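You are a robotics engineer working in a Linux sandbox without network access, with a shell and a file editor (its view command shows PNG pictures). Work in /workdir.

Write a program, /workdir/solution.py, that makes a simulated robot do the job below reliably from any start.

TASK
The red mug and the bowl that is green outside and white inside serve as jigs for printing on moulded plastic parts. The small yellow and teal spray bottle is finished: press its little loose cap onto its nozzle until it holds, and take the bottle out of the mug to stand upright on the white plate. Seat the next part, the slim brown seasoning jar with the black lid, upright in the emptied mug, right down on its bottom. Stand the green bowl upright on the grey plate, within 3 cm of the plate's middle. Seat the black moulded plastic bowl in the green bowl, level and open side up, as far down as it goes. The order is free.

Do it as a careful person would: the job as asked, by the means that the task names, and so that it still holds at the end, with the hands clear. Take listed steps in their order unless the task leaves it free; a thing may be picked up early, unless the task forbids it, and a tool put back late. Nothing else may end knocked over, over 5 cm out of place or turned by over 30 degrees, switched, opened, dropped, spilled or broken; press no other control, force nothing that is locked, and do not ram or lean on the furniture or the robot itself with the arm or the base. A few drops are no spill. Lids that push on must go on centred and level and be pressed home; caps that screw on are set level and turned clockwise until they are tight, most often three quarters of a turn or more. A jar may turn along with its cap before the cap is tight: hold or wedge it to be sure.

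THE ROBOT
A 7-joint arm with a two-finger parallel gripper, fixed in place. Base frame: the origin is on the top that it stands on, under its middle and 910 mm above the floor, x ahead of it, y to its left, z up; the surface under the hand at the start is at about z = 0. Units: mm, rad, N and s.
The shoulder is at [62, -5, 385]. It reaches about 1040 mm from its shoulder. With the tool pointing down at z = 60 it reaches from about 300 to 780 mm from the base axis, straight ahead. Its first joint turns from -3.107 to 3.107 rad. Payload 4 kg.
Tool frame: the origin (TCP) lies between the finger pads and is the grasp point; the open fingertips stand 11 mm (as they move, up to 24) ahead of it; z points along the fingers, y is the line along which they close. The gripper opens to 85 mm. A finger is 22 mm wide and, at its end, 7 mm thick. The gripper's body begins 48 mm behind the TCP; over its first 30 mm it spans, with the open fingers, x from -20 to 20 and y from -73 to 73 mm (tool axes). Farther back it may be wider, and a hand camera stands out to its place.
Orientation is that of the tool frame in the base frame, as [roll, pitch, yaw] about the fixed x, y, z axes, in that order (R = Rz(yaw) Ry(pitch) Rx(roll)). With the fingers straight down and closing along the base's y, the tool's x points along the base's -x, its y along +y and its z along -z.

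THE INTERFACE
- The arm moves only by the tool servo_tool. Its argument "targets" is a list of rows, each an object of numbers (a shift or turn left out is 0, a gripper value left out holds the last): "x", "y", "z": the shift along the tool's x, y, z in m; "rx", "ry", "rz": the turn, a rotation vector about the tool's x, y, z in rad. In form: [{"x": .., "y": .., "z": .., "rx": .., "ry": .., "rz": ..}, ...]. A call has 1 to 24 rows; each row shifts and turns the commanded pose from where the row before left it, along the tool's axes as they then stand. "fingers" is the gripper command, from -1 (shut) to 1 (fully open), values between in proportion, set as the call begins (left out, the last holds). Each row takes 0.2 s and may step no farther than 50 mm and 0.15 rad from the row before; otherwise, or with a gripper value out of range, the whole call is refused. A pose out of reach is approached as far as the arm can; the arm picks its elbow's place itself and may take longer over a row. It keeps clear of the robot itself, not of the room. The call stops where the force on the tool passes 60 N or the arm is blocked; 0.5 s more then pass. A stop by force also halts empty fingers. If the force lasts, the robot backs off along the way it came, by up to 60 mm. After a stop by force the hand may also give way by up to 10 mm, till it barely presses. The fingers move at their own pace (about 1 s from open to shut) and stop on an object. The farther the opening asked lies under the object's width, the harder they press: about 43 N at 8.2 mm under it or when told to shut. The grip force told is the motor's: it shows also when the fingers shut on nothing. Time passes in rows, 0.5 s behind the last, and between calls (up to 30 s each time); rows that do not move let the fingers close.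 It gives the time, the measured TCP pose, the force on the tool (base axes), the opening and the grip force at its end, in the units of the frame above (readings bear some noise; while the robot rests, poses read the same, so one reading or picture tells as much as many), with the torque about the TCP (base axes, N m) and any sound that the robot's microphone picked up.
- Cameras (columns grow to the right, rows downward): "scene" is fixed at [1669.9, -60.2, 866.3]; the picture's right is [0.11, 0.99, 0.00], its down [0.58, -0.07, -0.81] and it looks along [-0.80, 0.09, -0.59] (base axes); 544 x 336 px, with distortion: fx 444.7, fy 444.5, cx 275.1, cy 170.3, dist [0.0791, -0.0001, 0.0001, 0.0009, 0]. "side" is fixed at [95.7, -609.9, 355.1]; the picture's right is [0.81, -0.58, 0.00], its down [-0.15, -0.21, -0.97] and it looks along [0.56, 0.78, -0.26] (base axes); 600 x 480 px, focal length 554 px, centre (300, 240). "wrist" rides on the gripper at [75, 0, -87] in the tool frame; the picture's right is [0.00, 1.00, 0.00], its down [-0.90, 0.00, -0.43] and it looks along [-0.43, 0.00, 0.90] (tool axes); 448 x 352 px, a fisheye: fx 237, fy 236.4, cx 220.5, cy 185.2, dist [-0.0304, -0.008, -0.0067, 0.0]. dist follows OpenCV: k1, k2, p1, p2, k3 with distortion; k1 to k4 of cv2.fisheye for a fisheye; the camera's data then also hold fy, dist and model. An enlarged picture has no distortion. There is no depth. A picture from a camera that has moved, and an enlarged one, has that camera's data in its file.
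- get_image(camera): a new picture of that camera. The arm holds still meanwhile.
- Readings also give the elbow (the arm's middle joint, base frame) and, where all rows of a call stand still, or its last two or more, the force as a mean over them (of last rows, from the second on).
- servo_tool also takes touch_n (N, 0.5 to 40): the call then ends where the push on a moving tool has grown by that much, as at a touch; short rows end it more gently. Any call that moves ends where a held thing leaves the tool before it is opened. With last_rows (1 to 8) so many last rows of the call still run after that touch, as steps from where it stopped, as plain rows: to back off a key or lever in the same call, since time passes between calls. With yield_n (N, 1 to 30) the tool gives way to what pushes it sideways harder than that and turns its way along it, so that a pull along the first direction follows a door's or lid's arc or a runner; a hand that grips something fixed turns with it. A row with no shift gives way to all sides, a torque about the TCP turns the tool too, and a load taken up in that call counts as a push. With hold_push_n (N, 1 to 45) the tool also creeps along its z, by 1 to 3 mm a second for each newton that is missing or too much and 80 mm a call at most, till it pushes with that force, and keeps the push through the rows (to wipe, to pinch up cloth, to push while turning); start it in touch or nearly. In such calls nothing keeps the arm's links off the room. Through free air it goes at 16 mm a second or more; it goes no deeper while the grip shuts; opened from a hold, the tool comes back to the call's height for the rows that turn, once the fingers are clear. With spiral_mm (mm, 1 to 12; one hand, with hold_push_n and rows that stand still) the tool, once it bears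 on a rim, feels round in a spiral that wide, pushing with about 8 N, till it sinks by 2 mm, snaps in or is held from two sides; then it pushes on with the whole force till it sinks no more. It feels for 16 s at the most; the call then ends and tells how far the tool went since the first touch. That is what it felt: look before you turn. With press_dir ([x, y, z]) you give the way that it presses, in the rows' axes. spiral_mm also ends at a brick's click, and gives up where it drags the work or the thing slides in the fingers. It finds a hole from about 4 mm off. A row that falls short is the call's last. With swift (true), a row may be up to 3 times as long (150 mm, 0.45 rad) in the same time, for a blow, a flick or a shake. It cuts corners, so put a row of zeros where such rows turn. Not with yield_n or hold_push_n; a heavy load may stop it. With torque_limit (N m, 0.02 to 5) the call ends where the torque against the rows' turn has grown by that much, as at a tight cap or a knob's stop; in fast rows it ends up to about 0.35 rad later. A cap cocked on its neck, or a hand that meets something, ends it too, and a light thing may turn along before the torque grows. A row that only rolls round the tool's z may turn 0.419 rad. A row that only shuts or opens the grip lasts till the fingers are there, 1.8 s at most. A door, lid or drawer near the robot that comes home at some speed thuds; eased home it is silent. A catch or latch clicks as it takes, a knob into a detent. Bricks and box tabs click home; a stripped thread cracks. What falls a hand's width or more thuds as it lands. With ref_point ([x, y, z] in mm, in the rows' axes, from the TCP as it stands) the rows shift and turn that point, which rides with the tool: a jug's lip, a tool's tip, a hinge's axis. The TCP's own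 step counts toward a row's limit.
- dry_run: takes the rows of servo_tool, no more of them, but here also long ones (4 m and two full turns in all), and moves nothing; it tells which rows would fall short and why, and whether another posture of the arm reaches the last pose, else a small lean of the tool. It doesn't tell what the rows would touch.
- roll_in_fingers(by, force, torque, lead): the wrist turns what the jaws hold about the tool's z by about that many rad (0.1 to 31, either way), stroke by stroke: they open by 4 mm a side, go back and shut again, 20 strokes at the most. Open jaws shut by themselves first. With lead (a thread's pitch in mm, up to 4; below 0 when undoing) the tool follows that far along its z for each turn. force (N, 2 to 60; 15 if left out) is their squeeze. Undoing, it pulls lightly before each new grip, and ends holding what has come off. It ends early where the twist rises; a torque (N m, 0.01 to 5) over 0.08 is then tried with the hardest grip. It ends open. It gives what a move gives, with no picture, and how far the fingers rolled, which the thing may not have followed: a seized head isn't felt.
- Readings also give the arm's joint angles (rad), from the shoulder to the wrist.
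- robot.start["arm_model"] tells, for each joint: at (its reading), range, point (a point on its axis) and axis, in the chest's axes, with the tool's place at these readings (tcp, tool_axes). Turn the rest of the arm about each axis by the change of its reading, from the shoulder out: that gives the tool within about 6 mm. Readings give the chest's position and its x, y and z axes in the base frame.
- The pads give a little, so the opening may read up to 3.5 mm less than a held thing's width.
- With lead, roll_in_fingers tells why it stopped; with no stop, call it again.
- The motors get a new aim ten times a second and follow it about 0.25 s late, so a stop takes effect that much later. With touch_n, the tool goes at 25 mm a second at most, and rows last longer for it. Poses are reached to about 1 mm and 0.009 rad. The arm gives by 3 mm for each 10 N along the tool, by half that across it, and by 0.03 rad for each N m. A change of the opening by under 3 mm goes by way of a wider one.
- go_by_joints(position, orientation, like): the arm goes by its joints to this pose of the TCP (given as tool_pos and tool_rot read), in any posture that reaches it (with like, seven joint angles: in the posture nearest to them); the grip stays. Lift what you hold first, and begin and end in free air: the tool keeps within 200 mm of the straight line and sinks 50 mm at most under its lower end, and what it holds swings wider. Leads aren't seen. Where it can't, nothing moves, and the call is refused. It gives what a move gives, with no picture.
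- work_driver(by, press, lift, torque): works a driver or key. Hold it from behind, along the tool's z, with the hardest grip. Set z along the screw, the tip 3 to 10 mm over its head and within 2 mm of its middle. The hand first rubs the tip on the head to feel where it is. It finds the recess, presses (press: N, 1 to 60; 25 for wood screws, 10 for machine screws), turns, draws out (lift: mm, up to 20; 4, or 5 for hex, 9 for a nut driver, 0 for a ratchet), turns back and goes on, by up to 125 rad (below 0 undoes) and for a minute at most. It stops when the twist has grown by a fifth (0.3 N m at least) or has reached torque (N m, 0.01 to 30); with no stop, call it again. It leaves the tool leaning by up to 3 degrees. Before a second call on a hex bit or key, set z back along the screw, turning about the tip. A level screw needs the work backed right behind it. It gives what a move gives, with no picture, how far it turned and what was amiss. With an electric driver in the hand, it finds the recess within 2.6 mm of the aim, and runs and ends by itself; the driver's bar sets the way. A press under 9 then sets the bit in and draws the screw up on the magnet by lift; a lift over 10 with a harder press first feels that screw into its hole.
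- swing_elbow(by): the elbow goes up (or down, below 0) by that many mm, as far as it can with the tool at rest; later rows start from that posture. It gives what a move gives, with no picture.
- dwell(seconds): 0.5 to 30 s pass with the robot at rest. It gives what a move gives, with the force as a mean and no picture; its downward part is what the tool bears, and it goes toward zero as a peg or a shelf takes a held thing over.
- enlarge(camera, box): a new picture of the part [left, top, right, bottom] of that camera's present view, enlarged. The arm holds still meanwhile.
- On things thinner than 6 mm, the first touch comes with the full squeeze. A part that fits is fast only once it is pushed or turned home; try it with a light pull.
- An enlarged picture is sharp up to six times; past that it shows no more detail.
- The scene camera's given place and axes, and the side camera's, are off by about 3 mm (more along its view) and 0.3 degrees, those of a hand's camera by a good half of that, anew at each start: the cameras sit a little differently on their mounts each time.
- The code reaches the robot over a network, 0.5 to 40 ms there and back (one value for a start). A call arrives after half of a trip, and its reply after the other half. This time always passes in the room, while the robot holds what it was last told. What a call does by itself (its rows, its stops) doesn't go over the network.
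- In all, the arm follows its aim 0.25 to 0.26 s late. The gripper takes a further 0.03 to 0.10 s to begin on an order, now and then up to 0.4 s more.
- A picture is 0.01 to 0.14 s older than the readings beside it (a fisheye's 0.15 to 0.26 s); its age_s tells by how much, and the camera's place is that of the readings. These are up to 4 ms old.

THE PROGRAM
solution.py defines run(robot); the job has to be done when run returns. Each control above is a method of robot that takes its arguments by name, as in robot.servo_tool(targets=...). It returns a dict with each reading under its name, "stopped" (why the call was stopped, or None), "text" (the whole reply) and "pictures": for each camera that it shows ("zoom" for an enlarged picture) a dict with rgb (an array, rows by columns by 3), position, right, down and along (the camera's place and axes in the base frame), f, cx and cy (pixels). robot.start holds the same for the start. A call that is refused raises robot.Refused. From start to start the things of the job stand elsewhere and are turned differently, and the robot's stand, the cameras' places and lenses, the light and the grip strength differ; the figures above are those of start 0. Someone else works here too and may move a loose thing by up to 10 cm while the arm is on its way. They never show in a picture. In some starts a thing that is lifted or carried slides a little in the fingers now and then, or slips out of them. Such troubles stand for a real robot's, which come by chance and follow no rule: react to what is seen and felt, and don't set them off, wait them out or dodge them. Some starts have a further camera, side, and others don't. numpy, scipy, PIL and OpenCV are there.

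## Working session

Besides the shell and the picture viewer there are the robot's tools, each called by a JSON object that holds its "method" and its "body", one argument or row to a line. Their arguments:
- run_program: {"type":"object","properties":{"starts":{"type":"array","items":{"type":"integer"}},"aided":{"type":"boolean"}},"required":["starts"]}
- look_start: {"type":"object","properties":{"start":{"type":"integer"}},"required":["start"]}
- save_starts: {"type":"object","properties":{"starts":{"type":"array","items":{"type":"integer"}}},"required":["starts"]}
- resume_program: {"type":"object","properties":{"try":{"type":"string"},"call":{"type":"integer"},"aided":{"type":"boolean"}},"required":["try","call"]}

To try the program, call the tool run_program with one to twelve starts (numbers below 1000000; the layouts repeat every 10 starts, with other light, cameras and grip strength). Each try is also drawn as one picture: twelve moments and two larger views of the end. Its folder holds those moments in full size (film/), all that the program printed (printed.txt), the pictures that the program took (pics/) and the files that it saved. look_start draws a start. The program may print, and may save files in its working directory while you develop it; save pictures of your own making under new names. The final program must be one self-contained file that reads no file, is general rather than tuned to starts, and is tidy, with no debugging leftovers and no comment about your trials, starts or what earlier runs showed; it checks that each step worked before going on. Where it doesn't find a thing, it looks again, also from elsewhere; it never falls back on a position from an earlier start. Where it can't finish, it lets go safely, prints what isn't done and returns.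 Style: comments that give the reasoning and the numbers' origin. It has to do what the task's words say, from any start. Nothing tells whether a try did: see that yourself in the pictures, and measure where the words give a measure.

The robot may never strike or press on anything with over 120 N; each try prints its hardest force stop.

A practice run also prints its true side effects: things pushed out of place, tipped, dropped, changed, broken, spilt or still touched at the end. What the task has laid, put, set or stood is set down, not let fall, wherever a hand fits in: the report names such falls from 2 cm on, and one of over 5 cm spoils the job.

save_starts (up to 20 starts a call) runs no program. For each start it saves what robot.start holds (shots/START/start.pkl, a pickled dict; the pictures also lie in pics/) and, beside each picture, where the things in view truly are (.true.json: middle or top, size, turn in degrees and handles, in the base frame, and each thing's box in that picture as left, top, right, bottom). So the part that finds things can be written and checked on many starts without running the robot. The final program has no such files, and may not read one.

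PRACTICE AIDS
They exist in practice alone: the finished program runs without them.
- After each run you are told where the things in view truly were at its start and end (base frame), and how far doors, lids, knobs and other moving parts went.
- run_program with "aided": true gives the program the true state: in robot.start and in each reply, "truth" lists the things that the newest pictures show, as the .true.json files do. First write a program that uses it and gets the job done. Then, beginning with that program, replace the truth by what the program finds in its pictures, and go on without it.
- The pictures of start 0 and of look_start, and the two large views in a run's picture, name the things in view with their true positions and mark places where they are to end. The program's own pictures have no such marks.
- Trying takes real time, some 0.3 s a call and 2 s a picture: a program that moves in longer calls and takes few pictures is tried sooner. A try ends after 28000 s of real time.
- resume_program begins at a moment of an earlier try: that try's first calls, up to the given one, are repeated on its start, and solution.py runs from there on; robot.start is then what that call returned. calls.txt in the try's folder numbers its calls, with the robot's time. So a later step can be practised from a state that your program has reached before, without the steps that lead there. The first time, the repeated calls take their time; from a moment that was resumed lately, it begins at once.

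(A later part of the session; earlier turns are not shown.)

```bash
cd /workdir; sed -n 1,420p dev/job.py
```

```text
# ---------------------------------------------------------------------------
# The arm
# ---------------------------------------------------------------------------

class Trouble(Exception):
    """A step did not go as planned; the text says how."""


def bearing_of(vector):
    return np.arctan2(vector[1], vector[0])


def pointing_down(bearing, lean=0.):
    """Tool axes with the hand camera toward the bearing and the fingers down, or leaning that way."""
    x = heading(bearing)
    return np.column_stack([x, np.cross(x, UP), -UP]) @ turn((0, lean, 0))


def blend(first, last, part):
    """Tool axes part of the way from first to last. The camera swings round by the far side,
    because the last joint has its stop where the camera faces the robot."""
    bearings = [bearing_of(axes[:, 0]) for axes in (first, last)]
    leans = [Rotation.from_matrix(pointing_down(bearing).T @ axes).as_rotvec()
             for bearing, axes in zip(bearings, (first, last))]
    return pointing_down(np.interp(part, (0, 1), bearings)) @ turn(leans[0] + part * (leans[1] - leans[0]))


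class Arm:
    """The robot's controls in terms of poses in the base frame."""

    def __init__(self, robot):
        self.robot, self.loaded = robot, False
        self.mount_error = np.zeros(3)  # of the hand camera, in tool axes
        self.note(robot.start)

    def note(self, reply):
        self.reply = reply
        self.place = np.array(reply["tool_pos"], float)
        self.axes = Rotation.from_euler("xyz", reply["tool_rot"]).as_matrix()
        self.opening = reply["gripper_width"]
        # The thinnest thing, the black bowl's wall, reads 3 mm.
        if self.loaded and (self.opening < 1.5 or "left the tool" in (reply["stopped"] or "")):
            self.loaded = False
            raise Trouble("the thing left the fingers")

    def unfold(self):
        """Takes the posture with the elbow up and the wrist's rolls at zero, high over the table:
        from there the hand can turn far either way."""
        orientation = Rotation.from_matrix(pointing_down(0.)).as_euler("xyz")
        self.note(self.robot.go_by_joints(position=[560, 0, 330], orientation=orientation.tolist(),
                                          like=[0, .6, 0, 1.3, 0, 1.24, 0]))

    def stroke(self, place, axes, pace=35., touch=None):
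        """Goes straight to the pose at pace mm a row. Tells whether a touch (N) ended the way."""
        first, shift = self.axes, place - self.place
        twist = Rotation.from_matrix(first.T @ axes).magnitude()
        twist += abs(bearing_of(axes[:, 0]) - bearing_of(first[:, 0])) * (twist > 2)
        count = int(max(np.linalg.norm(shift) / pace, twist / .11)) + 1
        poses = [blend(first, axes, part) for part in np.linspace(0, 1, count + 1)]
        rows = [dict(zip(("x", "y", "z", "rx", "ry", "rz"), map(float, (
            *(shift @ old / count / 1000), *Rotation.from_matrix(old.T @ new).as_rotvec()))))
            for old, new in zip(poses, poses[1:])]
        for i in range(0, count, 24):
            self.note(self.robot.servo_tool(targets=rows[i:i + 24], **({"touch_n": touch} if touch else {})))
            if self.reply["stopped"] and not touch:
                raise Trouble("the arm stopped: " + self.reply["stopped"])
            if self.reply["stopped"]:
                return True
        if np.linalg.norm(self.place - place) > 25:
            raise Trouble("the arm fell short")
        return False

    def move(self, place, axes=None, within=None):
        """Goes to the pose through free air. Friction in the joints leaves the tool a little off,
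        so for close work the rest is made up until it is within that many mm."""
        axes = self.axes if axes is None else axes
        self.stroke(place, axes)
        for _ in range(4 if within else 0):
            askew = Rotation.from_matrix(self.axes.T @ axes).magnitude()
            if np.linalg.norm(self.place - place) < within and askew < .01:
                break
            self.stroke(place, axes)

    def lower(self, depth, touch, pace=2.):
        """Goes down till it touches. The stop comes 0.25 s late and the arm gives 3 mm for 10 N,
        so the overshoot is about 4 N for each mm of pace."""
        return self.stroke(self.place - depth * UP, self.axes, pace, touch)

    def fingers(self, opening):
        self.loaded = False
        self.note(self.robot.servo_tool(targets=[{}], fingers=float(np.clip(opening / 42.5 - 1, -1, 1))))
        self.loaded = opening == 0 and self.opening > 1.5

    def borne(self):
        """The weight that the tool bears, as a mean over a second."""
        self.note(self.robot.dwell(seconds=1.))
        return -self.reply["mean force"][2]

    def look(self, *bodies):
        """A picture from the hand, and a second, enlarged one of the given bodies if that adds detail."""
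        # The picture is up to 0.26 s older than the pose that comes with it, so the arm rests first.
        self.note(self.robot.dwell(seconds=.5))
        hand, error = (self.place, self.axes, self.opening), self.axes @ self.mount_error
        whole = View(self.robot.get_image(camera="wrist")["pictures"]["wrist"], hand, None, error)
        if not bodies:
            return [whole]
        pixels = whole.project(np.vstack([body.outline(whole.eye)[0] for body in bodies]))
        middle = (pixels.min(axis=0) + pixels.max(axis=0)) / 2
        # Enlarging is sharp up to six times, which is a box of 76 px; past half the picture it gains little.
        half = max(38, np.ptp(pixels, axis=0).max() / 2 + 12)
        if half > 110 or (middle < half).any() or (middle + half > whole.lab.shape[1::-1]).any():
            return [whole]
        box = [int(round(edge)) for edge in (*(middle - half), *(middle + half))]
        return [whole, View(self.robot.enlarge(camera="wrist", box=box)["pictures"]["zoom"], hand, whole, error)]


# ---------------------------------------------------------------------------
# Choosing grips and ways
# ---------------------------------------------------------------------------

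class Grip:
    """How a thing is held; mm and rad.

    The point at (radius, height) of the thing lies on the tool's axis, ahead of the TCP by
    ahead. lean is that of the wall between the pads. The fingers come at opening, and shut
    they should read within widths. play is how far the thing's weight may turn it in the
    pads, about the tool's x and y.
    """

    def __init__(self, radius, height, ahead, lean, opening, widths, play):
        self.radius, self.height, self.ahead, self.lean = radius, height, ahead, lean
        self.opening, self.widths, self.play = opening, widths, play

    def fits(self, width):
        return self.widths[0] <= width <= self.widths[1]

    def pose(self, body, out, side, pitch):
        """The tool's pose with the pads closing along the radial direction out, pitched about that."""
        out = unit(out - (out @ body.axis) * body.axis)
        z = -np.cos(self.lean) * body.axis - np.sin(self.lean) * out
        y = side * (np.cos(self.lean) * out - np.sin(self.lean) * body.axis)
        axes = np.column_stack([np.cross(y, z), y, z]) @ turn((0, pitch, 0))
        return body.at(self.height) + self.radius * out - self.ahead * axes[:, 2], axes


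GRIPS = {
    # The fingertips end 10 mm above the cap's open end, clear of the bottle's collar.
    "cap": Grip(0, 21, 12, 0., 50, (21, 27), (0., 0.)),
    # Only the collar stands out of the mug far enough; the fingertips stay 5 mm above the shoulder.
    "bottle": Grip(0, 134, 19, 0., 58, (27, 34), (.01, .04)),
    # By the lid, so that the fingertips end above the mug's rim. The flip lid's tab adds 4 mm to the
    # width; a pad on it could lift the lid, so such a grip does not pass.
    "jar": Grip(0, 112, 5, 0., 85, (53, 58.3), (.01, .04)),
    # The bowls are wider than the gripper and are pinched at the rim.
    "green bowl": Grip(73, 54.5, 12, .26, 36, (6, 15), (.06, .06)),
    # 15 mm deep: seated, this rim stands only 19 mm above the green one.
    "black bowl": Grip(71.5, 52, 16.5, .32, 30, (2, 8), (.06, .06)),
}
GRIPS["capped bottle"] = GRIPS["bottle"]

# How far above its holder's foot a thing's foot lies when it is seated there.
SEATS = {
    "cap": {"bottle": 143.},
    "bottle": {"mug": 7., "white plate": 6.},
    "capped bottle": {"mug": 7., "white plate": 6.},
    "jar": {"mug": 7.},
    "green bowl": {"grey plate": 6.},
    "black bowl": {"green bowl": 28.5},
}

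SHOULDER = np.array([60., 0., 385.])
EYE = np.array([75., 0., -87.])  # the hand camera's place in the tool frame
CRUISE = 215.  # the empty hand crosses at this height, its fingertips above the capped bottle (183 mm)
STAND_OFF = 60.  # this far back from any grip the fingertips are clear of the thing


def spare_reach(place, axes):
    """By the arm's model the wrist lies 309.5 mm behind the TCP, and 735 mm from the shoulder at most."""
    return 735 - np.linalg.norm(place - 309.5 * axes[:, 2] - SHOULDER)


def hand_balls(place, axes, opening):
    """Middles and radii of balls that cover the fingers, their linkage, the camera and the wrist."""
    half = opening / 2
    balls = [(0, 0, -75, 26), (0, 0, -110, 40), (83, 0, -104, 22), (-41, 0, -107, 24), (0, 0, -160, 48),
             (0, 0, -220, 48)]
    for side in (-1, 1):
        balls += [(0, side * (half + 4), 12, 11), (0, side * (half + 7), -10, 13), (0, side * (half + 18), -38, 16),
                  (0, side * (half / 2 + 38), -60, 18), (0, side * 58, -82, 18)]
    balls = np.array(balls, float)
    return place + balls[:, :3] @ axes.T, balls[:, 3]


def awkwardness(place, axes, opening, obstacles, swing):
    """The cost of working at a pose: 0 is ideal, over 100 is not to be tried.

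    swing is the camera's best bearing, counted from straight away from the robot.
    """
    middles, radii = hand_balls(place, axes, opening)
    gaps = np.array([(body.distances(middles) - radii).min() for body in obstacles] + [99.])
    hover = place - STAND_OFF * axes[:, 2]
    reach = min(spare_reach(place, axes), spare_reach(place + 115 * UP, axes),
                spare_reach(np.append(hover[:2], CRUISE), axes))
    bearing = bearing_of(axes[:, 0]) - bearing_of(place - SHOULDER)
    barred = gaps.min() < 3 or reach < 3 or abs(bearing) > 2.45 or (middles[:, 2] - radii).min() < 2
    twist = 5 * abs(bearing - swing) + 15 * max(abs(bearing) - np.pi / 2, 0)
    return np.maximum(25 - gaps, 0).sum() + max(20 - reach, 0) + twist + 100 * barred


# ---------------------------------------------------------------------------
# The job
# ---------------------------------------------------------------------------

# Where the hand looks from, as (TCP, bearing, lean): far and near first, then from the sides.
OUTLOOKS = [[((700, 100, 300), .15, .35), ((520, 80, 330), .15, .2)],
            [((660, -110, 300), -.2, .3), ((620, 210, 300), .3, .3), ((420, -20, 330), 0., .1)]]
WORKSPACE = (620., 80.), 460.  # middle and radius of the part of the table that is searched
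STILL_THERE = .35  # where a thing was last seen, a third of its outline is proof enough
SURE = .7  # under this score, a better match nearby is looked for
STRAYED = 125.  # someone may move a thing by up to 10 cm
LEVEL = np.radians(3.5)  # twice the doubt of a tilt that is measured from a rim's ellipse

# How far from its holder's middle a thing may stand: on a plate's flat (of the 30 mm allowed on
# the grey one, 10 are kept for doubt), or within the play that the mug or the bowl leaves it.
LEEWAY = {"white plate": 35., "grey plate": 20., "green bowl": 10., "mug": 13.}


def apart(a, b):
    """The level distance between two bodies' feet."""
    return np.linalg.norm((a.foot - b.foot)[:2])


def along_sight(body, eye, rise):
    """The shift that raises the body by that much and leaves it at its place in the picture."""
    sight = (body.foot + body.top) / 2 - eye
    return sight * rise / sight[2]


class Job:
    def __init__(self, robot):
        self.arm, self.troubles = Arm(robot), (Trouble, robot.Refused)
        self.things = {}  # what stands about, by kind
        self.held = None  # the body in the fingers, in tool axes
        self.origin = None  # the tool's pose where that was gripped
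        self.swing = 0.  # the camera's best bearing for the present grip
        self.seated = set()  # what has been set down with care; what merely fell into place is seated anew
        self.bottle = "bottle"

    # -- Knowing where things are --

    def hold(self, body):
        self.held = body.moved(-self.arm.place).moved(rotation=self.arm.axes.T)

    def carried(self):
        return self.held.moved(self.arm.place, self.arm.axes)

    def others(self, kind):
        standing = [body for body in self.things.values() if body.kind != kind]
        return standing + ([self.carried()] if self.held else [])

    def holder_of(self, body):
        """The thing that this body stands in or on, if any."""
        holders = (self.things.get(kind) for kind in SEATS.get(body.kind, ()))
        return next((holder for holder in holders if holder and apart(body, holder) < .5 * holder.shape.radius), None)

    def seat(self, kind, holder):
        """The thing as it would stand in the middle of its holder."""
        return Body(kind, self.things[holder].foot + SEATS[kind][holder] * UP)

    def rested(self, body):
        """The body upright on what lies under it; one picture tells its height poorly."""
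        holder = self.holder_of(body)
        return Body(body.kind, np.append(body.foot[:2], self.seat(body.kind, holder.kind).foot[2] if holder else 0.))

    def has_room(self, body):
        """No thing stands inside another, unless one of them is the other's holder."""
        return all(apart(body, other) > min(body.shape.radius, other.shape.radius)
                   or body.foot[2] > other.top[2] or other.foot[2] > body.top[2]
                   or other.kind in SEATS.get(body.kind, ()) or body.kind in SEATS.get(other.kind, ())
                   for other in self.things.values() if other.kind != body.kind)

    def measure(self, old, views):
        """Fits a body at rest to the pictures. A bowl may rest askew, the other things cannot."""
        others = self.others(old.kind)
        body = fit(views, self.rested(old), others, FLAT, reach=7.)
        if "bowl" in old.kind:
            start = old if old.tilt > LEVEL else body
            askew = fit(views, start, others, FLAT + [3 * UP], [(.1, 0, 0), (0, .1, 0)],
                        start.top, reach=7.)
            if askew.tilt > LEVEL and askew.score > max(body.score + .05, SURE):
                return askew
        return body

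    def search(self, kind, views, middle, reach):
        """The best match for the thing within reach of the middle, on the table or in a holder."""
        regions = [(0., middle, reach)]
        for holder in set(SEATS.get(kind, ())) & set(self.things):
            foot = self.seat(kind, holder).foot
            regions.append((foot[2], foot, .5 * SHAPES[holder].radius))
        spotted = []
        for view in views:
            for level, *region in [] if view.enlarged else regions:
                spotted += [body for body in spot(view, kind, level, *region, 5)
                            if abs(self.rested(body).foot[2] - level) < 2 and self.has_room(body)
                            and all(apart(body, old) > 5 for old in spotted)]
        found = [fit(views, body, self.others(kind), FLAT) for body in spotted]
        best = max(found, key=lambda body: body.score, default=None)
        return best if best and best.score > best.shape.least else None

    def recognise(self, kind, views):
        """The thing measured anew, where it was last seen or where it has been moved to, or None."""
        body = self.measure(self.things[kind], views)
        if body.score < SURE:
            better = self.search(kind, views, body.foot, STRAYED)
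            if better and better.score > body.score + .1:
                return better
        return body if body.score > STILL_THERE else None

    def survey(self, kinds):
        """Finds the things from high up. What is not found is sought from other places too."""
        views = []
        for outlooks in OUTLOOKS:
            for place, bearing, lean in outlooks:
                self.travel(np.array(place, float), pointing_down(bearing, lean))
                views += self.arm.look()
            missing = []
            for kind in kinds:
                body = kind in self.things and self.recognise(kind, views) or self.search(kind, views, *WORKSPACE)
                if body:
                    self.things[kind] = body
                else:
                    missing.append(kind)
            # A holder that shows too little of itself is vouched for by what is found seated in it.
            holders = [self.holder_of(self.things[kind]) for kind in kinds if kind not in missing]
            kinds = [kind for kind in missing if not any(holder and holder.kind == kind for holder in holders)]
            if not kinds:
                return
        for kind in kinds:
            self.things.pop(kind, None)

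    def still_at(self, kind, views, within):
        """Measures a thing anew and tells whether it is that near to where it was thought to be.
        If the pictures do not show it, the hand goes to look for it from elsewhere."""
        old, body = self.things[kind], self.recognise(kind, views)
        if body:
            self.things[kind] = body
            return apart(body, old) < within
        self.survey([kind])
        if kind not in self.things:
            raise Trouble("the %s is nowhere to be seen" % kind)
        return False

    def notice_changes(self, views, busy):
        """Follows up the other things in plain sight, so that the ways keep clear of them."""
        for kind, old in list(self.things.items()):
            if kind != busy and judge(views[0], old, self.others(kind))[1] > .7:
                body = self.recognise(kind, views[:1])
                if body and apart(body, old) > 10:
                    self.things[kind] = body

    def measure_held(self, views):
        """Measures how the thing sits in the fingers. It may have slid along the pads or turned a
        little; each mm of a supposed slide must be paid for with a better match."""
        x, y, z = self.arm.axes.T
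        grip, known = GRIPS[self.held.kind], self.carried()
        turns, pads = [grip.play[0] * x, grip.play[1] * y], self.arm.place + grip.ahead * z

        def slide(body):
            return body.at(grip.height) - known.at(grip.height)

        fits = [fit(views, known.moved(shift), [], [4 * x, y, 4 * z], turns, pads)
                for shift in (0 * x, 7 * x, -7 * x, 7 * z, -7 * z)]
        body = max(fits, key=lambda body: body.score - .004 * np.linalg.norm(slide(body)))
        if not grip.radius and abs(slide(body) @ z) < 2:
            # Depth from size is good to 2 mm only, and its error would pass into the sideways place.
            body = fit(views, body.moved(-(slide(body) @ z) * z), [], [4 * x, y], turns, pads)
        if body.score < STILL_THERE or not grip.fits(self.arm.opening):
            raise Trouble("the %s has slipped too far in the fingers" % body.kind)
        self.hold(body)

    def true_up_camera(self):
        """The gripped cap stands on the table, midway between the pads. How far the pictures put it
        from there tells how far the hand camera is off its told place, in depth and sideways."""
        arm = self.arm
        views, body = arm.look(self.carried()), self.carried()
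        level, across, error = body.foot[2], arm.axes[:, 1], np.zeros(3)
        for _ in range(3):
            seen = fit(views, body, [], 4 * np.eye(3))
            step = along_sight(seen, views[0].eye, level - seen.foot[2])
            step += ((arm.place - seen.foot - step) @ across) * across
            body, error = seen.moved(step), error + step
            for view in views:
                view.eye = view.eye + step
        # The camera is told to be off by about 2 mm; four times that is a false match.
        if seen.score > STILL_THERE and np.linalg.norm(error) < 8:
            arm.mount_error += error @ arm.axes
            self.hold(body)

    # -- Moving --

    def clear_height(self, place, axes):
        """The least height of the TCP at which the hand and its load pass over that spot."""
        point = np.append(place[:2], 0.)
        middles, radii = hand_balls(point, axes, self.arm.opening)
        lows, height = middles[:, 2] - radii - 15, CRUISE
        if self.held:
            # A load may slide by 10 mm, and a wide one may sag by 0.2 rad.
            load = self.held.moved(point, axes)
            ends = np.array([load.foot, load.top])
            middles, radii = np.vstack([middles, ends]), np.append(radii, [load.shape.radius] * 2)
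            lows = np.append(lows, ends[:, 2] - load.shape.radius * (np.sin(load.tilt) + .2) - 20)
            height = 10 - lows.min()
        for body in self.things.values():
            near = np.linalg.norm((middles - body.foot)[:, :2], axis=1) < radii + body.shape.girths.max() + 20
            if near.any():
                height = max(height, body.top[2] - lows[near].min())
        return height
```

```bash
cd /workdir; sed -n 420,760p dev/job.py
```

```text
    def rise(self, place, axes):
        """Goes up to the height that passes over all things on the way to the pose, and gives it."""
        arm = self.arm
        height = max(self.clear_height(arm.place + part * (place - arm.place), blend(arm.axes, axes, part))
                     for part in np.linspace(0, 1, 30))
        if arm.place[2] < height - 3:
            arm.move(np.append(arm.place[:2], height))
        return height

    def travel(self, place, axes):
        """Goes up, across and down to the pose."""
        height = self.rise(place, axes)
        self.arm.move(np.append(place[:2], max(height, place[2])), axes)
        if place[2] < height - 3:
            self.arm.move(place, axes)

    def obstacles(self, body):
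        """The things that the hand must keep clear of while it works at this body."""
        holder = self.holder_of(body)
        return [other for other in self.things.values() if other.kind != body.kind and other is not holder]

    # -- Taking hold --

    def best_grip(self, body, side, pitch, shunned=None):
        """The cheapest radial direction for a grip of that style on the body, with its cost."""
        grip, obstacles = GRIPS[body.kind], self.obstacles(body)
        swing = -side * np.pi / 2 if grip.radius else 0.
        options = []
        for angle in np.radians(np.arange(0, 360, 10)):
            out = heading(angle)
            cost = awkwardness(*grip.pose(body, out, side, pitch), grip.opening, obstacles, swing)
            options.append((cost + (0 if shunned is None else 60 * abs(out @ shunned)), angle))
        return min(options)

    def plan_grip(self, body, goal, shunned):
        """The grip that is easiest both where the body stands and at its goal."""
        options = []
        for side in (-1, 1) if GRIPS[body.kind].radius else (1,):
            for pitch in (0., .2, -.2, .4, -.4, .6, -.6):
                (here, angle), (there, _) = self.best_grip(body, side, pitch, shunned), self.best_grip(goal, side, pitch)
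                options.append((here + there + 40 * abs(pitch) + 1000 * (max(here, there) > 100), angle, side, pitch))
        cost, angle, side, pitch = min(options)
        if cost > 1000:
            raise Trouble("the hand cannot get at the %s" % body.kind)
        return heading(angle), side, pitch

    def approach(self, kind, style):
        """Brings the open fingers round the thing, with a look from high up, from close by and at
        the end. Gives False, with the hand clear, if the thing has been moved meanwhile."""
        arm, grip = self.arm, GRIPS[kind]
        place, axes = grip.pose(self.things[kind], *style)
        hover = place - STAND_OFF * axes[:, 2]
        self.travel(np.append(hover[:2], max(hover[2], CRUISE)), axes)
        arm.fingers(grip.opening)
        views = arm.look()
        self.notice_changes(views, kind)
        if not self.still_at(kind, views, 20):
            return False
        # The close look is taken with the fingertips 15 mm short of the thing's top.
        back = (SHAPES[kind].height - grip.height + fingertip(grip.opening) - grip.ahead + 15) * axes[:, 2]
        arm.move(grip.pose(self.things[kind], *style)[0] - back, axes)
        if not self.still_at(kind, arm.look(self.things[kind]), 10):
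            return False
        place, axes = grip.pose(self.things[kind], *style)
        arm.move(place - back, axes, within=1.5)
        if not arm.stroke(place, axes, 5., touch=6):
            body = self.measure(self.things[kind], arm.look())
            if body.score > STILL_THERE and apart(body, self.things[kind]) < 6:
                arm.move(place, axes, within=1.2)
                return True
        arm.move(place - STAND_OFF * axes[:, 2], axes)
        return False

    def pick(self, kind, holder):
        """Grips the thing in a way that also suits setting it into the holder."""
        arm, grip = self.arm, GRIPS[kind]
        shunned = None
        for _ in range(5):
            style = self.plan_grip(self.things[kind], self.seat(kind, holder), shunned)
            if not self.approach(kind, style):
                continue
            arm.fingers(0)
            if grip.fits(arm.opening):
                self.seated.discard(kind)
                self.origin = arm.place, arm.axes
                self.hold(self.things.pop(kind))
                self.swing = -style[1] * np.pi / 2 if grip.radius else 0.
                return
            shunned = style[0]
            self.let_go(grip)
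        raise Trouble("no sound grip on the %s" % kind)

    def let_go(self, grip):
        """Opens in two stages, so that the thing is free before the fingers go fast, and backs off."""
        arm = self.arm
        self.held = None
        arm.fingers(min(arm.opening + 8, grip.opening))
        arm.fingers(grip.opening)
        arm.move(arm.place - STAND_OFF * arm.axes[:, 2])

    # -- Setting down --

    def upright_at(self, foot, axes):
        """The tool's pose, near these axes, that stands the held thing upright with its foot there."""
        axis = axes @ self.held.axis
        hinge = np.cross(axis, UP)
        axes = turn(hinge * angle_between(axis, UP) / (np.linalg.norm(hinge) + 1e-12)) @ axes
        return foot - axes @ self.held.foot, axes

    def plan_setting(self, goal):
        """The easiest turn of the hand, about the vertical, for standing the held thing at its goal."""
        obstacles, opening = self.obstacles(goal), GRIPS[goal.kind].opening
        poses = [self.upright_at(goal.foot, turn(angle * UP) @ self.arm.axes)
                 for angle in np.radians(np.arange(0, 360, 10))]
        costs = [awkwardness(place, axes, opening, obstacles, self.swing) for place, axes in poses]
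        if min(costs) > 100:
            raise Trouble("no room for the hand where the %s is to go" % goal.kind)
        return poses[int(np.argmin(costs))][1]

    def bring_over(self, holder, gap):
        """Brings the held thing upright over its holder, that gap above its top. Both are measured
        there, last thing, since one may have slid and the other may have been moved."""
        arm, kind = self.arm, self.held.kind
        lift = SHAPES[holder].height + gap
        # A wide thing hides its holder, which is therefore measured from one side first.
        aside = min(2.4 * self.held.shape.radius, 130.) if self.held.shape.radius > 25 else 0.
        for _ in range(4):
            axes = self.plan_setting(self.seat(kind, holder))
            if aside:
                place, axes = self.upright_at(self.things[holder].foot + (lift + 20) * UP, axes)
                spots = [place - back * heading(bearing_of(axes[:, 0])) for back in np.linspace(aside, 0, 6)]
                spots = [np.append(spot[:2], max(spot[2], self.clear_height(spot, axes))) for spot in spots]
                self.travel(next((spot for spot in spots if spare_reach(spot, axes) > 5), spots[-1]), axes)
                views = arm.look(self.things[holder])
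                self.measure_held(views)
                self.notice_changes(views, holder)
                if not self.still_at(holder, views, 20):
                    continue
            self.travel(*self.upright_at(self.things[holder].foot + lift * UP, axes))
            views = arm.look(self.things[holder], self.carried())
            self.measure_held(views)
            if aside:
                # What little shows of the holder now only confirms the better measurement.
                body = self.measure(self.things[holder], views)
                if body.score > STILL_THERE and apart(body, self.things[holder]) < 7:
                    return
            elif self.still_at(holder, views, 8):
                return
        raise Trouble("the %s does not stay in one place" % holder)

    def set_down(self, foot, entry):
        """Lowers the held thing from entry mm above its place until it stands, and lets go there.
        Gives False, with the thing lifted again, if it came to rest too high."""
        arm, kind = self.arm, self.held.kind
        arm.move(*self.upright_at(foot + entry * UP, arm.axes), within=1.)
        # A slide may have put the height in doubt by 10 mm; the last of the way is felt slowly.
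        if not arm.lower(entry - 12, 4, 5.) and not arm.lower(28, 4, 1.5):
            raise Trouble("the %s meets no ground" % kind)
        body = self.carried()
        if body.foot[2] > foot[2] + 13:
            arm.move(arm.place + (entry + foot[2] - body.foot[2]) * UP)
            return False
        self.things[kind] = self.rested(body)
        self.seated.add(kind)
        self.let_go(GRIPS[kind])
        return True

    def inspect(self, kind):
        """Measures a thing that has been let go, and makes sure that the bottle still has its cap."""
        views = self.arm.look(self.things[kind])
        if self.still_at(kind, views, STRAYED) and kind == "capped bottle":
            bare = fit(views, Body("bottle", self.things[kind].foot), self.others(kind), FLAT)
            if bare.score > self.things[kind].score + .1:
                self.name_bottle("bottle")
                raise Trouble("the cap is off the bottle")

    def name_bottle(self, kind):
        self.things[kind] = Body(kind, self.things.pop(self.bottle).foot)
        self.bottle = kind

    # -- The steps --

    def transfer(self, kind, holder):
        """Takes a thing and seats it in the middle of its holder."""
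        pending = self.open_steps()
        self.pick(kind, holder)
        # Only what has come up straight is taken across the other things.
        goal = self.seat(kind, holder)
        self.rise(*self.upright_at(goal.foot, self.plan_setting(goal)))
        self.measure_held(self.arm.look(self.carried()))
        for _ in range(3):
            self.bring_over(holder, 18.)
            if any(step[0] == holder and step not in pending for step in self.open_steps()):
                raise Trouble("the %s has been moved off its place" % holder)
            if self.set_down(self.seat(kind, holder).foot, SHAPES[holder].height + 12 - SEATS[kind][holder]):
                return self.inspect(kind)
        raise Trouble("the %s does not go down into the %s" % (kind, holder))

    def over_nozzle(self):
        """Whether the held cap is well down over the nozzle, of whose 9 mm it slides over 7 freely."""
        cap, bottle = self.carried(), self.things.get("bottle")
        return bool(bottle) and apart(cap, bottle) < 6 and cap.foot[2] < bottle.top[2] - 4

    def feel_onto_nozzle(self, spread):
        """Lowers the held cap over the nozzle. It has 0.6 mm of play there, no more than the arm's
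        own scatter, and the bottle stands too loosely to be rubbed on. So where the cap's edge lands
        on the nozzle it is lifted and tried again, along a sunflower spiral of that spread."""
        arm, tip = self.arm, self.things["bottle"].top
        axes = self.upright_at(tip, arm.axes)[1]
        for k in range(10):
            arm.move(*self.upright_at(tip + spread * np.sqrt(k) * heading(2.4 * k) + 5 * UP, axes))
            arm.lower(20, 3, 1.)
            if self.over_nozzle():
                return True
            # The nozzle's top tells the cap's height in the fingers better than the picture did.
            cap = self.carried()
            if 1 < abs(tip[2] - cap.foot[2]) < 8:
                self.hold(cap.moved(along_sight(cap, arm.place + arm.axes @ EYE, tip[2] - cap.foot[2])))
        return False

    def cap_bottle(self):
        """Presses the cap onto the nozzle, and tries it with a light pull."""
        arm = self.arm
        unloaded = arm.borne()
        self.pick("cap", "bottle")
        if not self.over_nozzle():
            self.true_up_camera()
        # The snap takes about 10 N.
        for spread, push in ((.25, 20), (.4, 20), (.3, 28), (.55, 28)):
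            if not self.over_nozzle():
                # From 35 mm above, the camera sees the whole nozzle past the cap.
                self.bring_over("bottle", 35.)
                if not self.feel_onto_nozzle(spread):
                    continue
            clear = arm.place + 12 * UP
            arm.lower(20, push, 1.)
            # A cap that holds takes the bottle (2 N) up with it; one that does not comes clear.
            arm.move(clear, within=2.)
            if arm.borne() - unloaded > 1.:
                arm.lower(24, 4, 1.5)
                self.let_go(GRIPS["cap"])
                self.name_bottle("capped bottle")
                return self.inspect(self.bottle)
        raise Trouble("the cap does not hold on the nozzle")

    # -- The whole --

    def kinds(self):
        """All things, each holder before what may stand in it."""
        loose = ["white plate", "grey plate", "green bowl", "black bowl", "mug", self.bottle, "jar"]
        return loose + ["cap"] * (self.bottle == "bottle")

    def open_steps(self):
        """What still has to go where, going by the latest measurements. The jar, which tips easily,
        is safe in the mug before the bowls are handled beside its place."""
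        steps = [("cap", "bottle")] * (self.bottle == "bottle")
        for kind, holder in ((self.bottle, "white plate"), ("jar", "mug"),
                             ("green bowl", "grey plate"), ("black bowl", "green bowl")):
            body, base = self.things.get(kind), self.things.get(holder)
            in_place = body and base and apart(body, base) < LEEWAY[holder] and body.tilt < LEVEL
            if not (in_place and kind in self.seated):
                steps.append((kind, holder))
        return steps

    def ready(self, kind, holder):
        """Both things have been found, and no third one is in either."""
        if kind not in self.things or holder not in self.things or self.bottle not in self.things:
            return False
        return not any(self.holder_of(other) in (self.things[kind], self.things[holder])
                       for other in self.things.values() if other.kind not in (kind, "cap"))

    def put_back(self):
        """Lowers the held thing till it meets something: where it came from or, failing that, here."""
        arm, (place, axes) = self.arm, self.origin
        # It may hang lower than was measured, a bowl that has swung down by as much as its radius.
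        self.hold(self.carried().moved(-self.held.shape.radius * UP))
        try:
            if np.linalg.norm((arm.place - place)[:2]) > 8:
                self.travel(np.append(place[:2], self.clear_height(place, axes)), axes)
        except self.troubles as trouble:
            print("On the way back:", trouble)
        if arm.loaded:
            arm.lower(arm.place[2] - place[2] + 20, 4, 3.)

    def empty_hand(self):
        """Sets down what is in the fingers, if anything, and takes the hand clear."""
        arm = self.arm
        # A cap on the nozzle stays there: it might take the bottle along.
        if self.held and arm.loaded and not (self.held.kind == "cap" and self.over_nozzle()):
            self.put_back()
        if self.held:
            self.let_go(GRIPS[self.held.kind])
        elif arm.place[2] < CRUISE:
            arm.move(arm.place - min(STAND_OFF, CRUISE - arm.place[2]) * arm.axes[:, 2])

    def take_stock(self):
        """Empties the hand and looks at everything anew. Tells whether that could be done."""
        for _ in range(3):
            try:
                self.empty_hand()
                self.survey(self.kinds())
                return True
            except self.troubles as trouble:
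                print("Trouble:", trouble)
        return False

    def work(self, tries):
        """Works off the open steps that are ready, till there is trouble or none is left."""
        while True:
            step = next((step for step in self.open_steps() if tries[step] < 5 and self.ready(*step)), None)
            if not step:
                return
            tries[step] += 1
            self.cap_bottle() if step[0] == "cap" else self.transfer(*step)

    def run(self):
        """Takes stock and works, giving each step five tries, till a survey shows nothing to do."""
        tries = Counter()
        try:
            self.arm.unfold()
        except self.troubles as trouble:
            print("Trouble:", trouble)
        while self.take_stock():
            before = sum(tries.values())
            try:
                self.work(tries)
            except self.troubles as trouble:
                print("Trouble:", trouble)
            if sum(tries.values()) == before:
                break
        for kind, holder in self.open_steps():
            print("Not done: the %s is not seated on the %s." % (kind, holder))


def run(robot):
    Job(robot).run()
```

```bash
cd /workdir; cat dev/debug.py; cat dev/ev.sh; cat dev/fin.py; dev/ev.sh 020; cd dev; python3 fin.py 020
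```

```text
# ---- development harness (not part of the final program) ----
import builtins, pickle, time, traceback, functools
np.set_printoptions(precision=1, suppress=True, linewidth=220)
_TN = {'cap': 'lid', 'bottle': 'throat spray bottle', 'capped bottle': 'throat spray bottle', 'jar': 'seasoning jar', 'mug': 'mug', 'green bowl': 'cereal bowl', 'black bowl': 'black plastic bowl', 'white plate': 'small serving plate', 'grey plate': 'side plate'}
_T = {}; _D = [0]; _N = [0]; _J = [None]; _REC = []
def _log(*x):
    with open(globals().get('_LOG', 'log.txt'), 'a') as f: builtins.print('%3d ' % _N[0] + '  ' * _D[0] + ' '.join(str(i) for i in x), file=f)
def _true(kind):
    t = _T.get(_TN[kind])
    if not t: return None
    c = np.array(t['centre'], float); y = np.radians(t['yaw'])
    if kind == 'mug': c -= 18.5 * heading(y)
    return c, t['size'][2] / 2, t['tilt']
def _desc(b):
    if not isinstance(b, Body): return repr(np.round(b, 2) if isinstance(b, (float, np.ndarray)) else b)
    s = '<%s %s tilt %.1f sc %.2f' % (b.kind, b.foot, np.degrees(b.tilt), b.score); t = _true(b.kind)
    if t: s += ' ERR %s ttilt %s' % (b.at(t[1]) - t[0], t[2])
    return s + '>'
class _Robot:
    def __init__(s, r): s.r = r; s.start = r.start; s.Refused = r.Refused; s.take('start', {}, r.start)
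    def take(s, name, kw, rep):
        _REC.append((name, kw, {k: ({c: {a: b for a, b in p.items() if a != 'rgb'} for c, p in v.items()} if k == 'pictures' else v) for k, v in rep.items()}))
        t = rep.get('truth')
        if t is not None:
            for x in (t.get('things', t) if isinstance(t, dict) else t):
                if x['name'] == 'lid' and x['centre'][1] > 480: continue
                o = _T.get(x['name']); j = _J[0]; h = j and j.held and _TN[j.held.kind]
                if o and x['name'] in _TN.values() and x['name'] != h and 'flip' not in x['name'] and not (x['name'] == 'lid' and h == _TN['bottle']) and np.linalg.norm(np.subtract(o['centre'], x['centre'])) > 3.5:
                    _log('!!! MOVED', x['name'], o['centre'], x['centre'], x.get('tilt'))
                _T[x['name']] = x
                if h == x['name'] and 'tool_pos' in rep:
                    ih = (np.array(x['centre']) - rep['tool_pos']) @ Rotation.from_euler('xyz', rep['tool_rot']).as_matrix(); old = _T.get('ih')
                    if old and old[0] is j.origin and np.linalg.norm(old[1] - ih) > 3.4: _log('!!! SLID', h, old[1], '->', ih, 'tilt', x['tilt'], 'at', x['centre'])
                    _T['ih'] = (j.origin, ih)
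    def __getattr__(s, name):
        def call(**kw):
            rep = getattr(s.r, name)(**kw); _N[0] += 1; s.take(name, kw, rep)
            if name == 'servo_tool' or name == 'dwell' and kw['seconds'] > .6:
                heard = [l for l in rep['text'].split('\n') if l.startswith('heard')]
                _log('.', name[:5], len(kw.get('targets', [])), {k: round(v, 2) for k, v in kw.items() if k != 'targets'} or '', np.array(rep['tool_pos']), 'F', rep['ft_force'], 'T', rep['torque'], 'w', rep['gripper_width'], (rep['stopped'] or '')[:60], heard or '')
            return rep
        return call
def _wrap(cls, name, after=None):
    fn = getattr(cls, name)
    @functools.wraps(fn)
    def w(self, *a, **k):
        args = [_desc(x) for x in a if not (isinstance(x, list) and x and isinstance(x[0], View)) and not (isinstance(x, np.ndarray) and x.ndim == 2) and not isinstance(x, (Grip, tuple))]
        if after is None: _log(name, *args)
        _D[0] += 1
        try: r = fn(self, *a, **k)
        except Exception as e:
            _D[0] -= 1; _log(name, 'RAISES', repr(e)); raise
        _D[0] -= 1
        if after is not None: _log(name, *args, '->', after(self, r, *a))
        elif r is not None: _log(name, '->', _desc(r))
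        return r
    setattr(cls, name, w)
for _n in ('survey', 'approach', 'pick', 'bring_over', 'set_down', 'transfer', 'feel_onto_nozzle', 'cap_bottle', 'take_stock', 'put_back', 'inspect'):
    if hasattr(Job, _n): _wrap(Job, _n)
for _n in ('recognise', 'search', 'measure'):
    if hasattr(Job, _n): _wrap(Job, _n, lambda s, r, *a: _desc(r))
_hold = Job.hold
def _h(s, b): s.hs = b.score; _hold(s, b)
Job.hold = _h
_wrap(Job, 'measure_held', lambda s, r, *a: '%s hs %.2f inhand %s axis %s' % (_desc(s.carried()), s.hs, s.held.foot, np.degrees(s.held.axis[:2])))
_wrap(Job, 'true_up_camera', lambda s, r, *a: '%s mount %s inhand %s' % (_desc(s.carried()), s.arm.mount_error, s.held.foot))
_wrap(Job, 'plan_grip', lambda s, r, *a: str(r))
def print(*x): _log('PRINT', *x); builtins.print(*x)
def run(robot):
    _T.clear(); _REC.clear(); _N[0] = 0; _D[0] = 0; t = time.process_time()
    job = _J[0] = Job(_Robot(robot))
    try: job.run()
    except Exception: _log(traceback.format_exc()); builtins.print('EXC', traceback.format_exc()[-300:])
    _log('END cpu %.0f' % (time.process_time() - t), [(k, _true(k)) for k in _TN if _true(k)])
    if '_LOG' not in globals(): pickle.dump(_REC, open('rec.pkl', 'wb'))
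#!/bin/sh
# ev.sh NNN : events per run
for d in /workdir/runs/$1*; do
  echo "== $(basename $d) pokes $(grep -c "'touch_n': 3}" $d/log.txt) snap $(grep -c 'snap' $d/log.txt) thud $(grep -c thud $d/log.txt) $(grep -o 'mount \[[^]]*\]' $d/log.txt | head -1) $(grep -o 'END cpu [0-9]*' $d/log.txt)"
  grep '!!!\|PRINT\|approach -> False\|set_down -> False\|Traceback' $d/log.txt | grep -v "MOVED throat spray bottle.* 8[2-4].0\] .* \(8[6-9]\|9[0-9]\).0\]\|MOVED throat spray bottle.* \(8[6-9]\|9[0-9]\).0\] .* 8[2-4].0\]" | sed 's/  */ /g; s/\.0//g' | cut -c1-150
done
import sys,glob,re,pickle,numpy as np
sys.path.insert(0,'/workdir/dev')
from rec import *
for d in sorted(glob.glob('/workdir/runs/%s*'%sys.argv[1])):
    T=Rec(d).truth(10**6); c=lambda k:np.array(T[TN[k]]['centre']); t=lambda k:T[TN[k]]['tilt']
    mug=c('mug')-18.5*heading(np.radians(T['mug']['yaw']))
    f=lambda k,b:'%s d%.0f z%.0f t%d'%(k[:5],np.linalg.norm((c(k)-b)[:2]),c(k)[2],t(k))
    print(d[-11:],f('cap',c('bottle')),'|',f('bottle',c('white plate')),'|',f('jar',mug),'|',f('green bowl',c('grey plate')),'|',f('black bowl',c('green bowl')))
== 020_start90 pokes 4 snap 1 thud 0 mount [ 1.5 -0.5 -2.1] END cpu 39
 42 !!! MOVED throat spray bottle [679, -69, 93] [679, -70, 98] 0
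169 !!! MOVED black plastic bowl [712, 257, 30] [710, 261, 30] 1
== 020_start91 pokes 4 snap 1 thud 0 mount [-2.2  0.8  3.1] END cpu 39
== 020_start92 pokes 1 snap 1 thud 0 mount [-0.8 -0.5  1.1] END cpu 49
 35 !!! MOVED throat spray bottle [728, -20, 94] [731, -19, 97] 0
167 !!! MOVED black plastic bowl [762, 307, 30] [759, 311, 30] 1
== 020_start93 pokes 2 snap 1 thud 0 mount [-1.  -1.   1.4] END cpu 40
191 !!! MOVED black plastic bowl [712, 257, 30] [710, 261, 30] 1
== 020_start94 pokes 1 snap 1 thud 0 mount [ 0.7 -1.8 -1. ] END cpu 43
178 !!! MOVED black plastic bowl [662, 307, 30] [660, 310, 30] 0
== 020_start95 pokes 9 snap 1 thud 0 mount [-0.8  1.9  1. ] END cpu 55
 52 !!! MOVED throat spray bottle [677, -20, 94] [681, -18, 98] 0
183 !!! MOVED black plastic bowl [712, 307, 30] [709, 313, 30] 0
== 020_start96 pokes 1 snap 1 thud 0 mount [-0.1 -0.9  0.1] END cpu 40
162 !!! MOVED black plastic bowl [716, 263, 30] [716, 259, 30] 1
== 020_start97 pokes 1 snap 1 thud 0 mount [ 0.8  2.  -1.1] END cpu 39
 26 !!! SLID lid [-1.7 -0.4 17.4] -> [-1.8 -0.1 13.6] tilt 0 at [670, 98, 201]
 35 !!! MOVED throat spray bottle [677, -21, 95] [680, -21, 97] 0
== 020_start98 pokes 4 snap 1 thud 0 mount [-1.8 -1.   2.4] END cpu 39
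 41 !!! MOVED throat spray bottle [678, -19, 94] [680, -20, 99] 0
== 020_start99 pokes 1 snap 1 thud 0 mount [-2.1 -0.9  2.9] END cpu 46
 35 !!! MOVED throat spray bottle [725, -21, 96] [729, -20, 97] 0
 53 approach -> False
127 !!! MOVED cereal bowl [900, 200, 34] [919, 223, 34] 0
130 approach -> False
147 !!! MOVED cereal bowl [919, 223, 34] [922, 219, 35] 2
020_start90 cap d0 z166 t0 | bottl d1 z82 t0 | jar d3 z70 t0 | green d1 z40 t0 | black d1 z64 t1
020_start91 cap d0 z166 t0 | bottl d1 z82 t0 | jar d2 z70 t0 | green d1 z40 t0 | black d0 z64 t2
020_start92 cap d0 z166 t0 | bottl d1 z82 t0 | jar d2 z70 t0 | green d4 z40 t0 | black d0 z64 t2
020_start93 cap d0 z166 t0 | bottl d0 z82 t0 | jar d2 z70 t0 | green d4 z40 t0 | black d0 z64 t1
020_start94 cap d0 z166 t0 | bottl d1 z82 t0 | jar d2 z70 t0 | green d1 z40 t0 | black d0 z64 t1
020_start95 cap d0 z166 t0 | bottl d1 z82 t0 | jar d4 z70 t0 | green d3 z40 t0 | black d1 z64 t2
020_start96 cap d0 z166 t0 | bottl d1 z82 t0 | jar d3 z70 t0 | green d1 z40 t0 | black d1 z64 t2
020_start97 cap d0 z166 t0 | bottl d1 z82 t0 | jar d4 z70 t0 | green d2 z40 t0 | black d0 z64 t1
020_start98 cap d0 z166 t0 | bottl d2 z82 t0 | jar d2 z70 t0 | green d0 z40 t0 | black d1 z64 t2
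020_start99 cap d0 z166 t0 | bottl d1 z82 t0 | jar d2 z70 t0 | green d3 z40 t0 | black d1 z64 t1
```

```bash
cd /workdir; grep -h "measure_held" runs/020*/log.txt | grep -o '<[a-z ]* \|hs [0-9.]*' | paste - - | sort | awk '{k=$1$2; v=$NF; if(!(k in m)||v<m[k])m[k]=v; n[k]++} END{for(k in m)print k,m[k],n[k]}' | sort | head -40; echo; awk '/transfer .black bowl/{p=1} p' runs/020_start91/log.txt | cut -c1-210 | tail -60
```

```text
<blackbowl 0.86 30
<caphs 0.74 10
<cappedbottle 0.80 20
<greenbowl 0.76 30
<jarhs 0.69 30

180       . servo 1 {'fingers': -0.29} [619.7 276.6 214.2] F [0.2, -0.7, 0.2] T [-0.01, 0.01, -0.01] w 29.8  
182         measure <black bowl [711.6 310.2   0. ] tilt 0.0 sc 0.90 ERR [-0.4  3.2 -0.5] ttilt 0> -> <black bowl [713.2 304.7   0. ] tilt 0.0 sc 0.84 ERR [ 1.2 -2.3 -0.5] ttilt 0>
182       recognise 'black bowl' -> <black bowl [713.2 304.7   0. ] tilt 0.0 sc 0.84 ERR [ 1.2 -2.3 -0.5] ttilt 0>
183       . servo 4  [635.1 276.3  94.8] F [-0.4, 0.3, 0.5] T [-0.01, 0.02, 0.02] w 29.8  
185         measure <black bowl [713.2 304.7   0. ] tilt 0.0 sc 0.84 ERR [ 1.2 -2.3 -0.5] ttilt 0> -> <black bowl [713.4 304.4   0. ] tilt 0.0 sc 0.82 ERR [ 1.4 -2.6 -0.5] ttilt 0>
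185       recognise 'black bowl' -> <black bowl [713.4 304.4   0. ] tilt 0.0 sc 0.82 ERR [ 1.4 -2.6 -0.5] ttilt 0>
186       . servo 1  [633.2 275.8  93.6] F [-0.3, 0.7, -0.6] T [0.01, 0.0, 0.02] w 29.8  
187       . servo 6 {'touch_n': 6} [640.2 277.5  66.7] F [0.7, 0.2, -0.4] T [-0.03, -0.01, -0.01] w 29.8  
189       measure <black bowl [713.4 304.4   0. ] tilt 0.0 sc 0.82 ERR [ 1.4 -2.6 -0.5] ttilt 0> -> <black bowl [713.2 304.6   0. ] tilt 0.0 sc 0.78 ERR [ 1.2 -2.4 -0.5] ttilt 0>
190       . servo 1  [642.3 278.1  68.2] F [0.8, 0.4, -0.6] T [0.01, 0.03, 0.01] w 29.8  
190     approach -> True
191     . servo 1 {'fingers': -1.0} [641.6 278.2  68.2] F [0.6, -0.5, 0.5] T [-0.05, -0.05, 0.0] w 5.3  
192   . servo 4  [641.9 278.3 199.4] F [1.4, 0.4, -0.8] T [-0.01, 0.02, -0.03] w 5.3  
194   measure_held -> <black bowl [713.3 304.2 129.3] tilt 1.2 sc 0.00 ERR [ 1.9 -2.  -1.2] ttilt 1> hs 0.91 inhand [-0.1 50.1 90.3] axis [-0.5 19. ]
194   bring_over 'green bowl' np.float64(18.0)
195     . servo 2  [641.1 278.9 246.8] F [0.0, 0.1, -1.0] T [-0.04, 0.03, 0.0] w 5.3  
196     . servo 10  [696.3 -42.2 248.4] F [-0.9, -0.5, -1.1] T [0.01, 0.07, -0.05] w 4.5  
198     measure_held -> <black bowl [754.  -92.5 180.7] tilt 2.4 sc 0.00 ERR [-2.1 -1.6  1.2] ttilt 2> hs 0.92 inhand [-0.9 49.5 89.3] axis [ 1.8 19.2]
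198       measure <green bowl [837.4   6.3   6. ] tilt 0.0 sc 0.96 ERR [-1.6 -2.7  0. ] ttilt 0> -> <green bowl [837.9   6.6   6. ] tilt 0.0 sc 0.96 ERR [-1.1 -2.4  0. ] ttilt 0>
198     recognise 'green bowl' -> <green bowl [837.9   6.6   6. ] tilt 0.0 sc 0.96 ERR [-1.1 -2.4  0. ] ttilt 0>
199     . servo 4  [779.2  53.3 249. ] F [0.0, -0.5, -0.2] T [0.02, 0.05, -0.03] w 4.5  
200     . servo 3  [778.3  55.  157.9] F [0.3, -0.4, -0.1] T [0.0, 0.07, 0.0] w 3.8  
202     measure_held -> <black bowl [839.6   8.3  86.3] tilt 1.4 sc 0.00 ERR [-0.6 -1.4 -2.2] ttilt 0> hs 0.92 inhand [ 1.  48.5 92.2] axis [ 0.9 19.9]
202     measure <green bowl [837.9   6.6   6. ] tilt 0.0 sc 0.96 ERR [-1.1 -2.4  0. ] ttilt 0> -> <green bowl [838.8   3.9   6. ] tilt 0.0 sc 0.55 ERR [-0.2 -5.1  0. ] ttilt 0>
202   set_down array([837.9,   6.6,  34.5]) np.float64(50.5)
203     . servo 1  [776.9  55.  154.8] F [0.2, 0.2, 0.0] T [0.04, 0.05, 0.01] w 3.8  
204     . servo 8 {'touch_n': 4} [777.4  55.2 116.3] F [0.8, 0.2, 0.2] T [0.02, 0.06, 0.0] w 3.8  
205     . servo 19 {'touch_n': 4} [778.5  55.8 100.4] F [0.3, -0.3, 0.1] T [-0.02, -0.02, 0.02] w 3.8 stopped in row 14: the force on the tool changed by as much  
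206     . servo 1 {'fingers': -0.72} [777.4  55.5 100.3] F [-0.8, 0.2, 1.1] T [0.0, 0.0, 0.0] w 11.6  
207     . servo 1 {'fingers': -0.29} [777.5  55.1 100.1] F [0.3, -0.9, 0.4] T [0.01, -0.01, 0.01] w 30.0  
208     . servo 2  [760.2  69.3 155.4] F [-0.1, 0.0, -0.7] T [0.04, -0.03, 0.01] w 30.0  
208   set_down -> True
208   inspect 'black bowl'
211       measure <black bowl [839.1   7.   34.5] tilt 0.0 sc 0.00 ERR [-0.9 -2.   0. ] ttilt 2> -> <black bowl [837.5   8.1  34.5] tilt 0.0 sc 0.88 ERR [-2.5 -0.9  0. ] ttilt 2>
211     recognise 'black bowl' -> <black bowl [837.5   8.1  34.5] tilt 0.0 sc 0.88 ERR [-2.5 -0.9  0. ] ttilt 2>
211 take_stock
212   . servo 2  [745.3  82.9 211.3] F [0.1, 0.6, -0.5] T [-0.01, -0.01, 0.0] w 30.0  
212   survey ['white plate', 'grey plate', 'green bowl', 'black bowl', 'mug', 'capped bottle', 'jar']
213     . servo 1  [745.7  82.7 215.2] F [-0.2, 0.2, -0.2] T [-0.04, 0.01, -0.02] w 30.0  
214     . servo 8  [699.4  99.7 300.5] F [0.1, -0.4, 0.8] T [0.01, -0.02, -0.02] w 30.0  
217     . servo 6  [518.8  80.2 327.6] F [0.6, -0.5, 0.0] T [0.01, -0.03, 0.03] w 30.0  
219       measure <white plate [496.6 -10.4   0. ] tilt 0.0 sc 0.98 ERR [-2.4  0.6 -0.5] ttilt 0> -> <white plate [497.2 -10.4   0. ] tilt 0.0 sc 0.98 ERR [-1.8  0.6 -0.5] ttilt 0>
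219     recognise 'white plate' -> <white plate [497.2 -10.4   0. ] tilt 0.0 sc 0.98 ERR [-1.8  0.6 -0.5] ttilt 0>
219       measure <grey plate [839.1   8.1   0. ] tilt 0.0 sc 0.93 ERR [-0.9 -1.9  0. ] ttilt 0> -> <grey plate [838.2  10.4   0. ] tilt 0.0 sc 0.85 ERR [-1.8  0.4  0. ] ttilt 0>
219     recognise 'grey plate' -> <grey plate [838.2  10.4   0. ] tilt 0.0 sc 0.85 ERR [-1.8  0.4  0. ] ttilt 0>
219       measure <green bowl [837.9   6.6   6. ] tilt 0.0 sc 0.96 ERR [-2.1 -2.4  0. ] ttilt 0> -> <green bowl [837.8  13.2   6. ] tilt 0.0 sc 0.08 ERR [-2.2  4.2  0. ] ttilt 0>
219       search 'green bowl' array([837.8,  13.2,   6. ]) np.float64(125.0) -> None
219     recognise 'green bowl' -> None
219     search 'green bowl' np.float64(460.0) -> None
219       measure <black bowl [837.5   8.1  34.5] tilt 0.0 sc 0.88 ERR [-2.5 -0.9  0. ] ttilt 2> -> <black bowl [837.6   9.6  34.5] tilt 0.0 sc 0.91 ERR [-2.4  0.6  0. ] ttilt 2>
219     recognise 'black bowl' -> <black bowl [837.6   9.6  34.5] tilt 0.0 sc 0.91 ERR [-2.4  0.6  0. ] ttilt 2>
219       measure <mug [678.3 -20.    0. ] tilt 0.0 sc 0.93 ERR [-1.7 -0.5 -0.5] ttilt 0> -> <mug [678.6 -20.1   0. ] tilt 0.0 sc 0.86 ERR [-1.4 -0.6 -0.5] ttilt 0>
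219     recognise 'mug' -> <mug [678.6 -20.1   0. ] tilt 0.0 sc 0.86 ERR [-1.4 -0.6 -0.5] ttilt 0>
219       measure <capped bottle [497.6 -10.7   6. ] tilt 0.0 sc 0.83 ERR [-2.4  0.3  0. ] ttilt 0> -> <capped bottle [498.  -10.4   6. ] tilt 0.0 sc 0.71 ERR [-2.   0.6  0. ] ttilt 0>
219     recognise 'capped bottle' -> <capped bottle [498.  -10.4   6. ] tilt 0.0 sc 0.71 ERR [-2.   0.6  0. ] ttilt 0>
219       measure <jar [677.9 -21.1   7. ] tilt 0.0 sc 0.79 ERR [-2.1 -0.1  0. ] ttilt 0> -> <jar [678.4 -20.9   7. ] tilt 0.0 sc 0.46 ERR [-1.6  0.1  0. ] ttilt 0>
219       search 'jar' array([678.4, -20.9,   7. ]) np.float64(125.0) -> <jar [665.1 -10.8   7. ] tilt 0.0 sc 0.51 ERR [-14.9  10.2   0. ] ttilt 0>
219     recognise 'jar' -> <jar [678.4 -20.9   7. ] tilt 0.0 sc 0.46 ERR [-1.6  0.1  0. ] ttilt 0>
219 take_stock -> True
219 END cpu 39 [('cap', (array([500., -11., 166.]), 16.0, 0)), ('bottle', (array([500., -11.,  82.]), 76.0, 0)), ('capped bottle', (array([500., -11.,  82.]), 76.0, 0)), ('jar', (array([680., -21.,  70.]), 63.0
```

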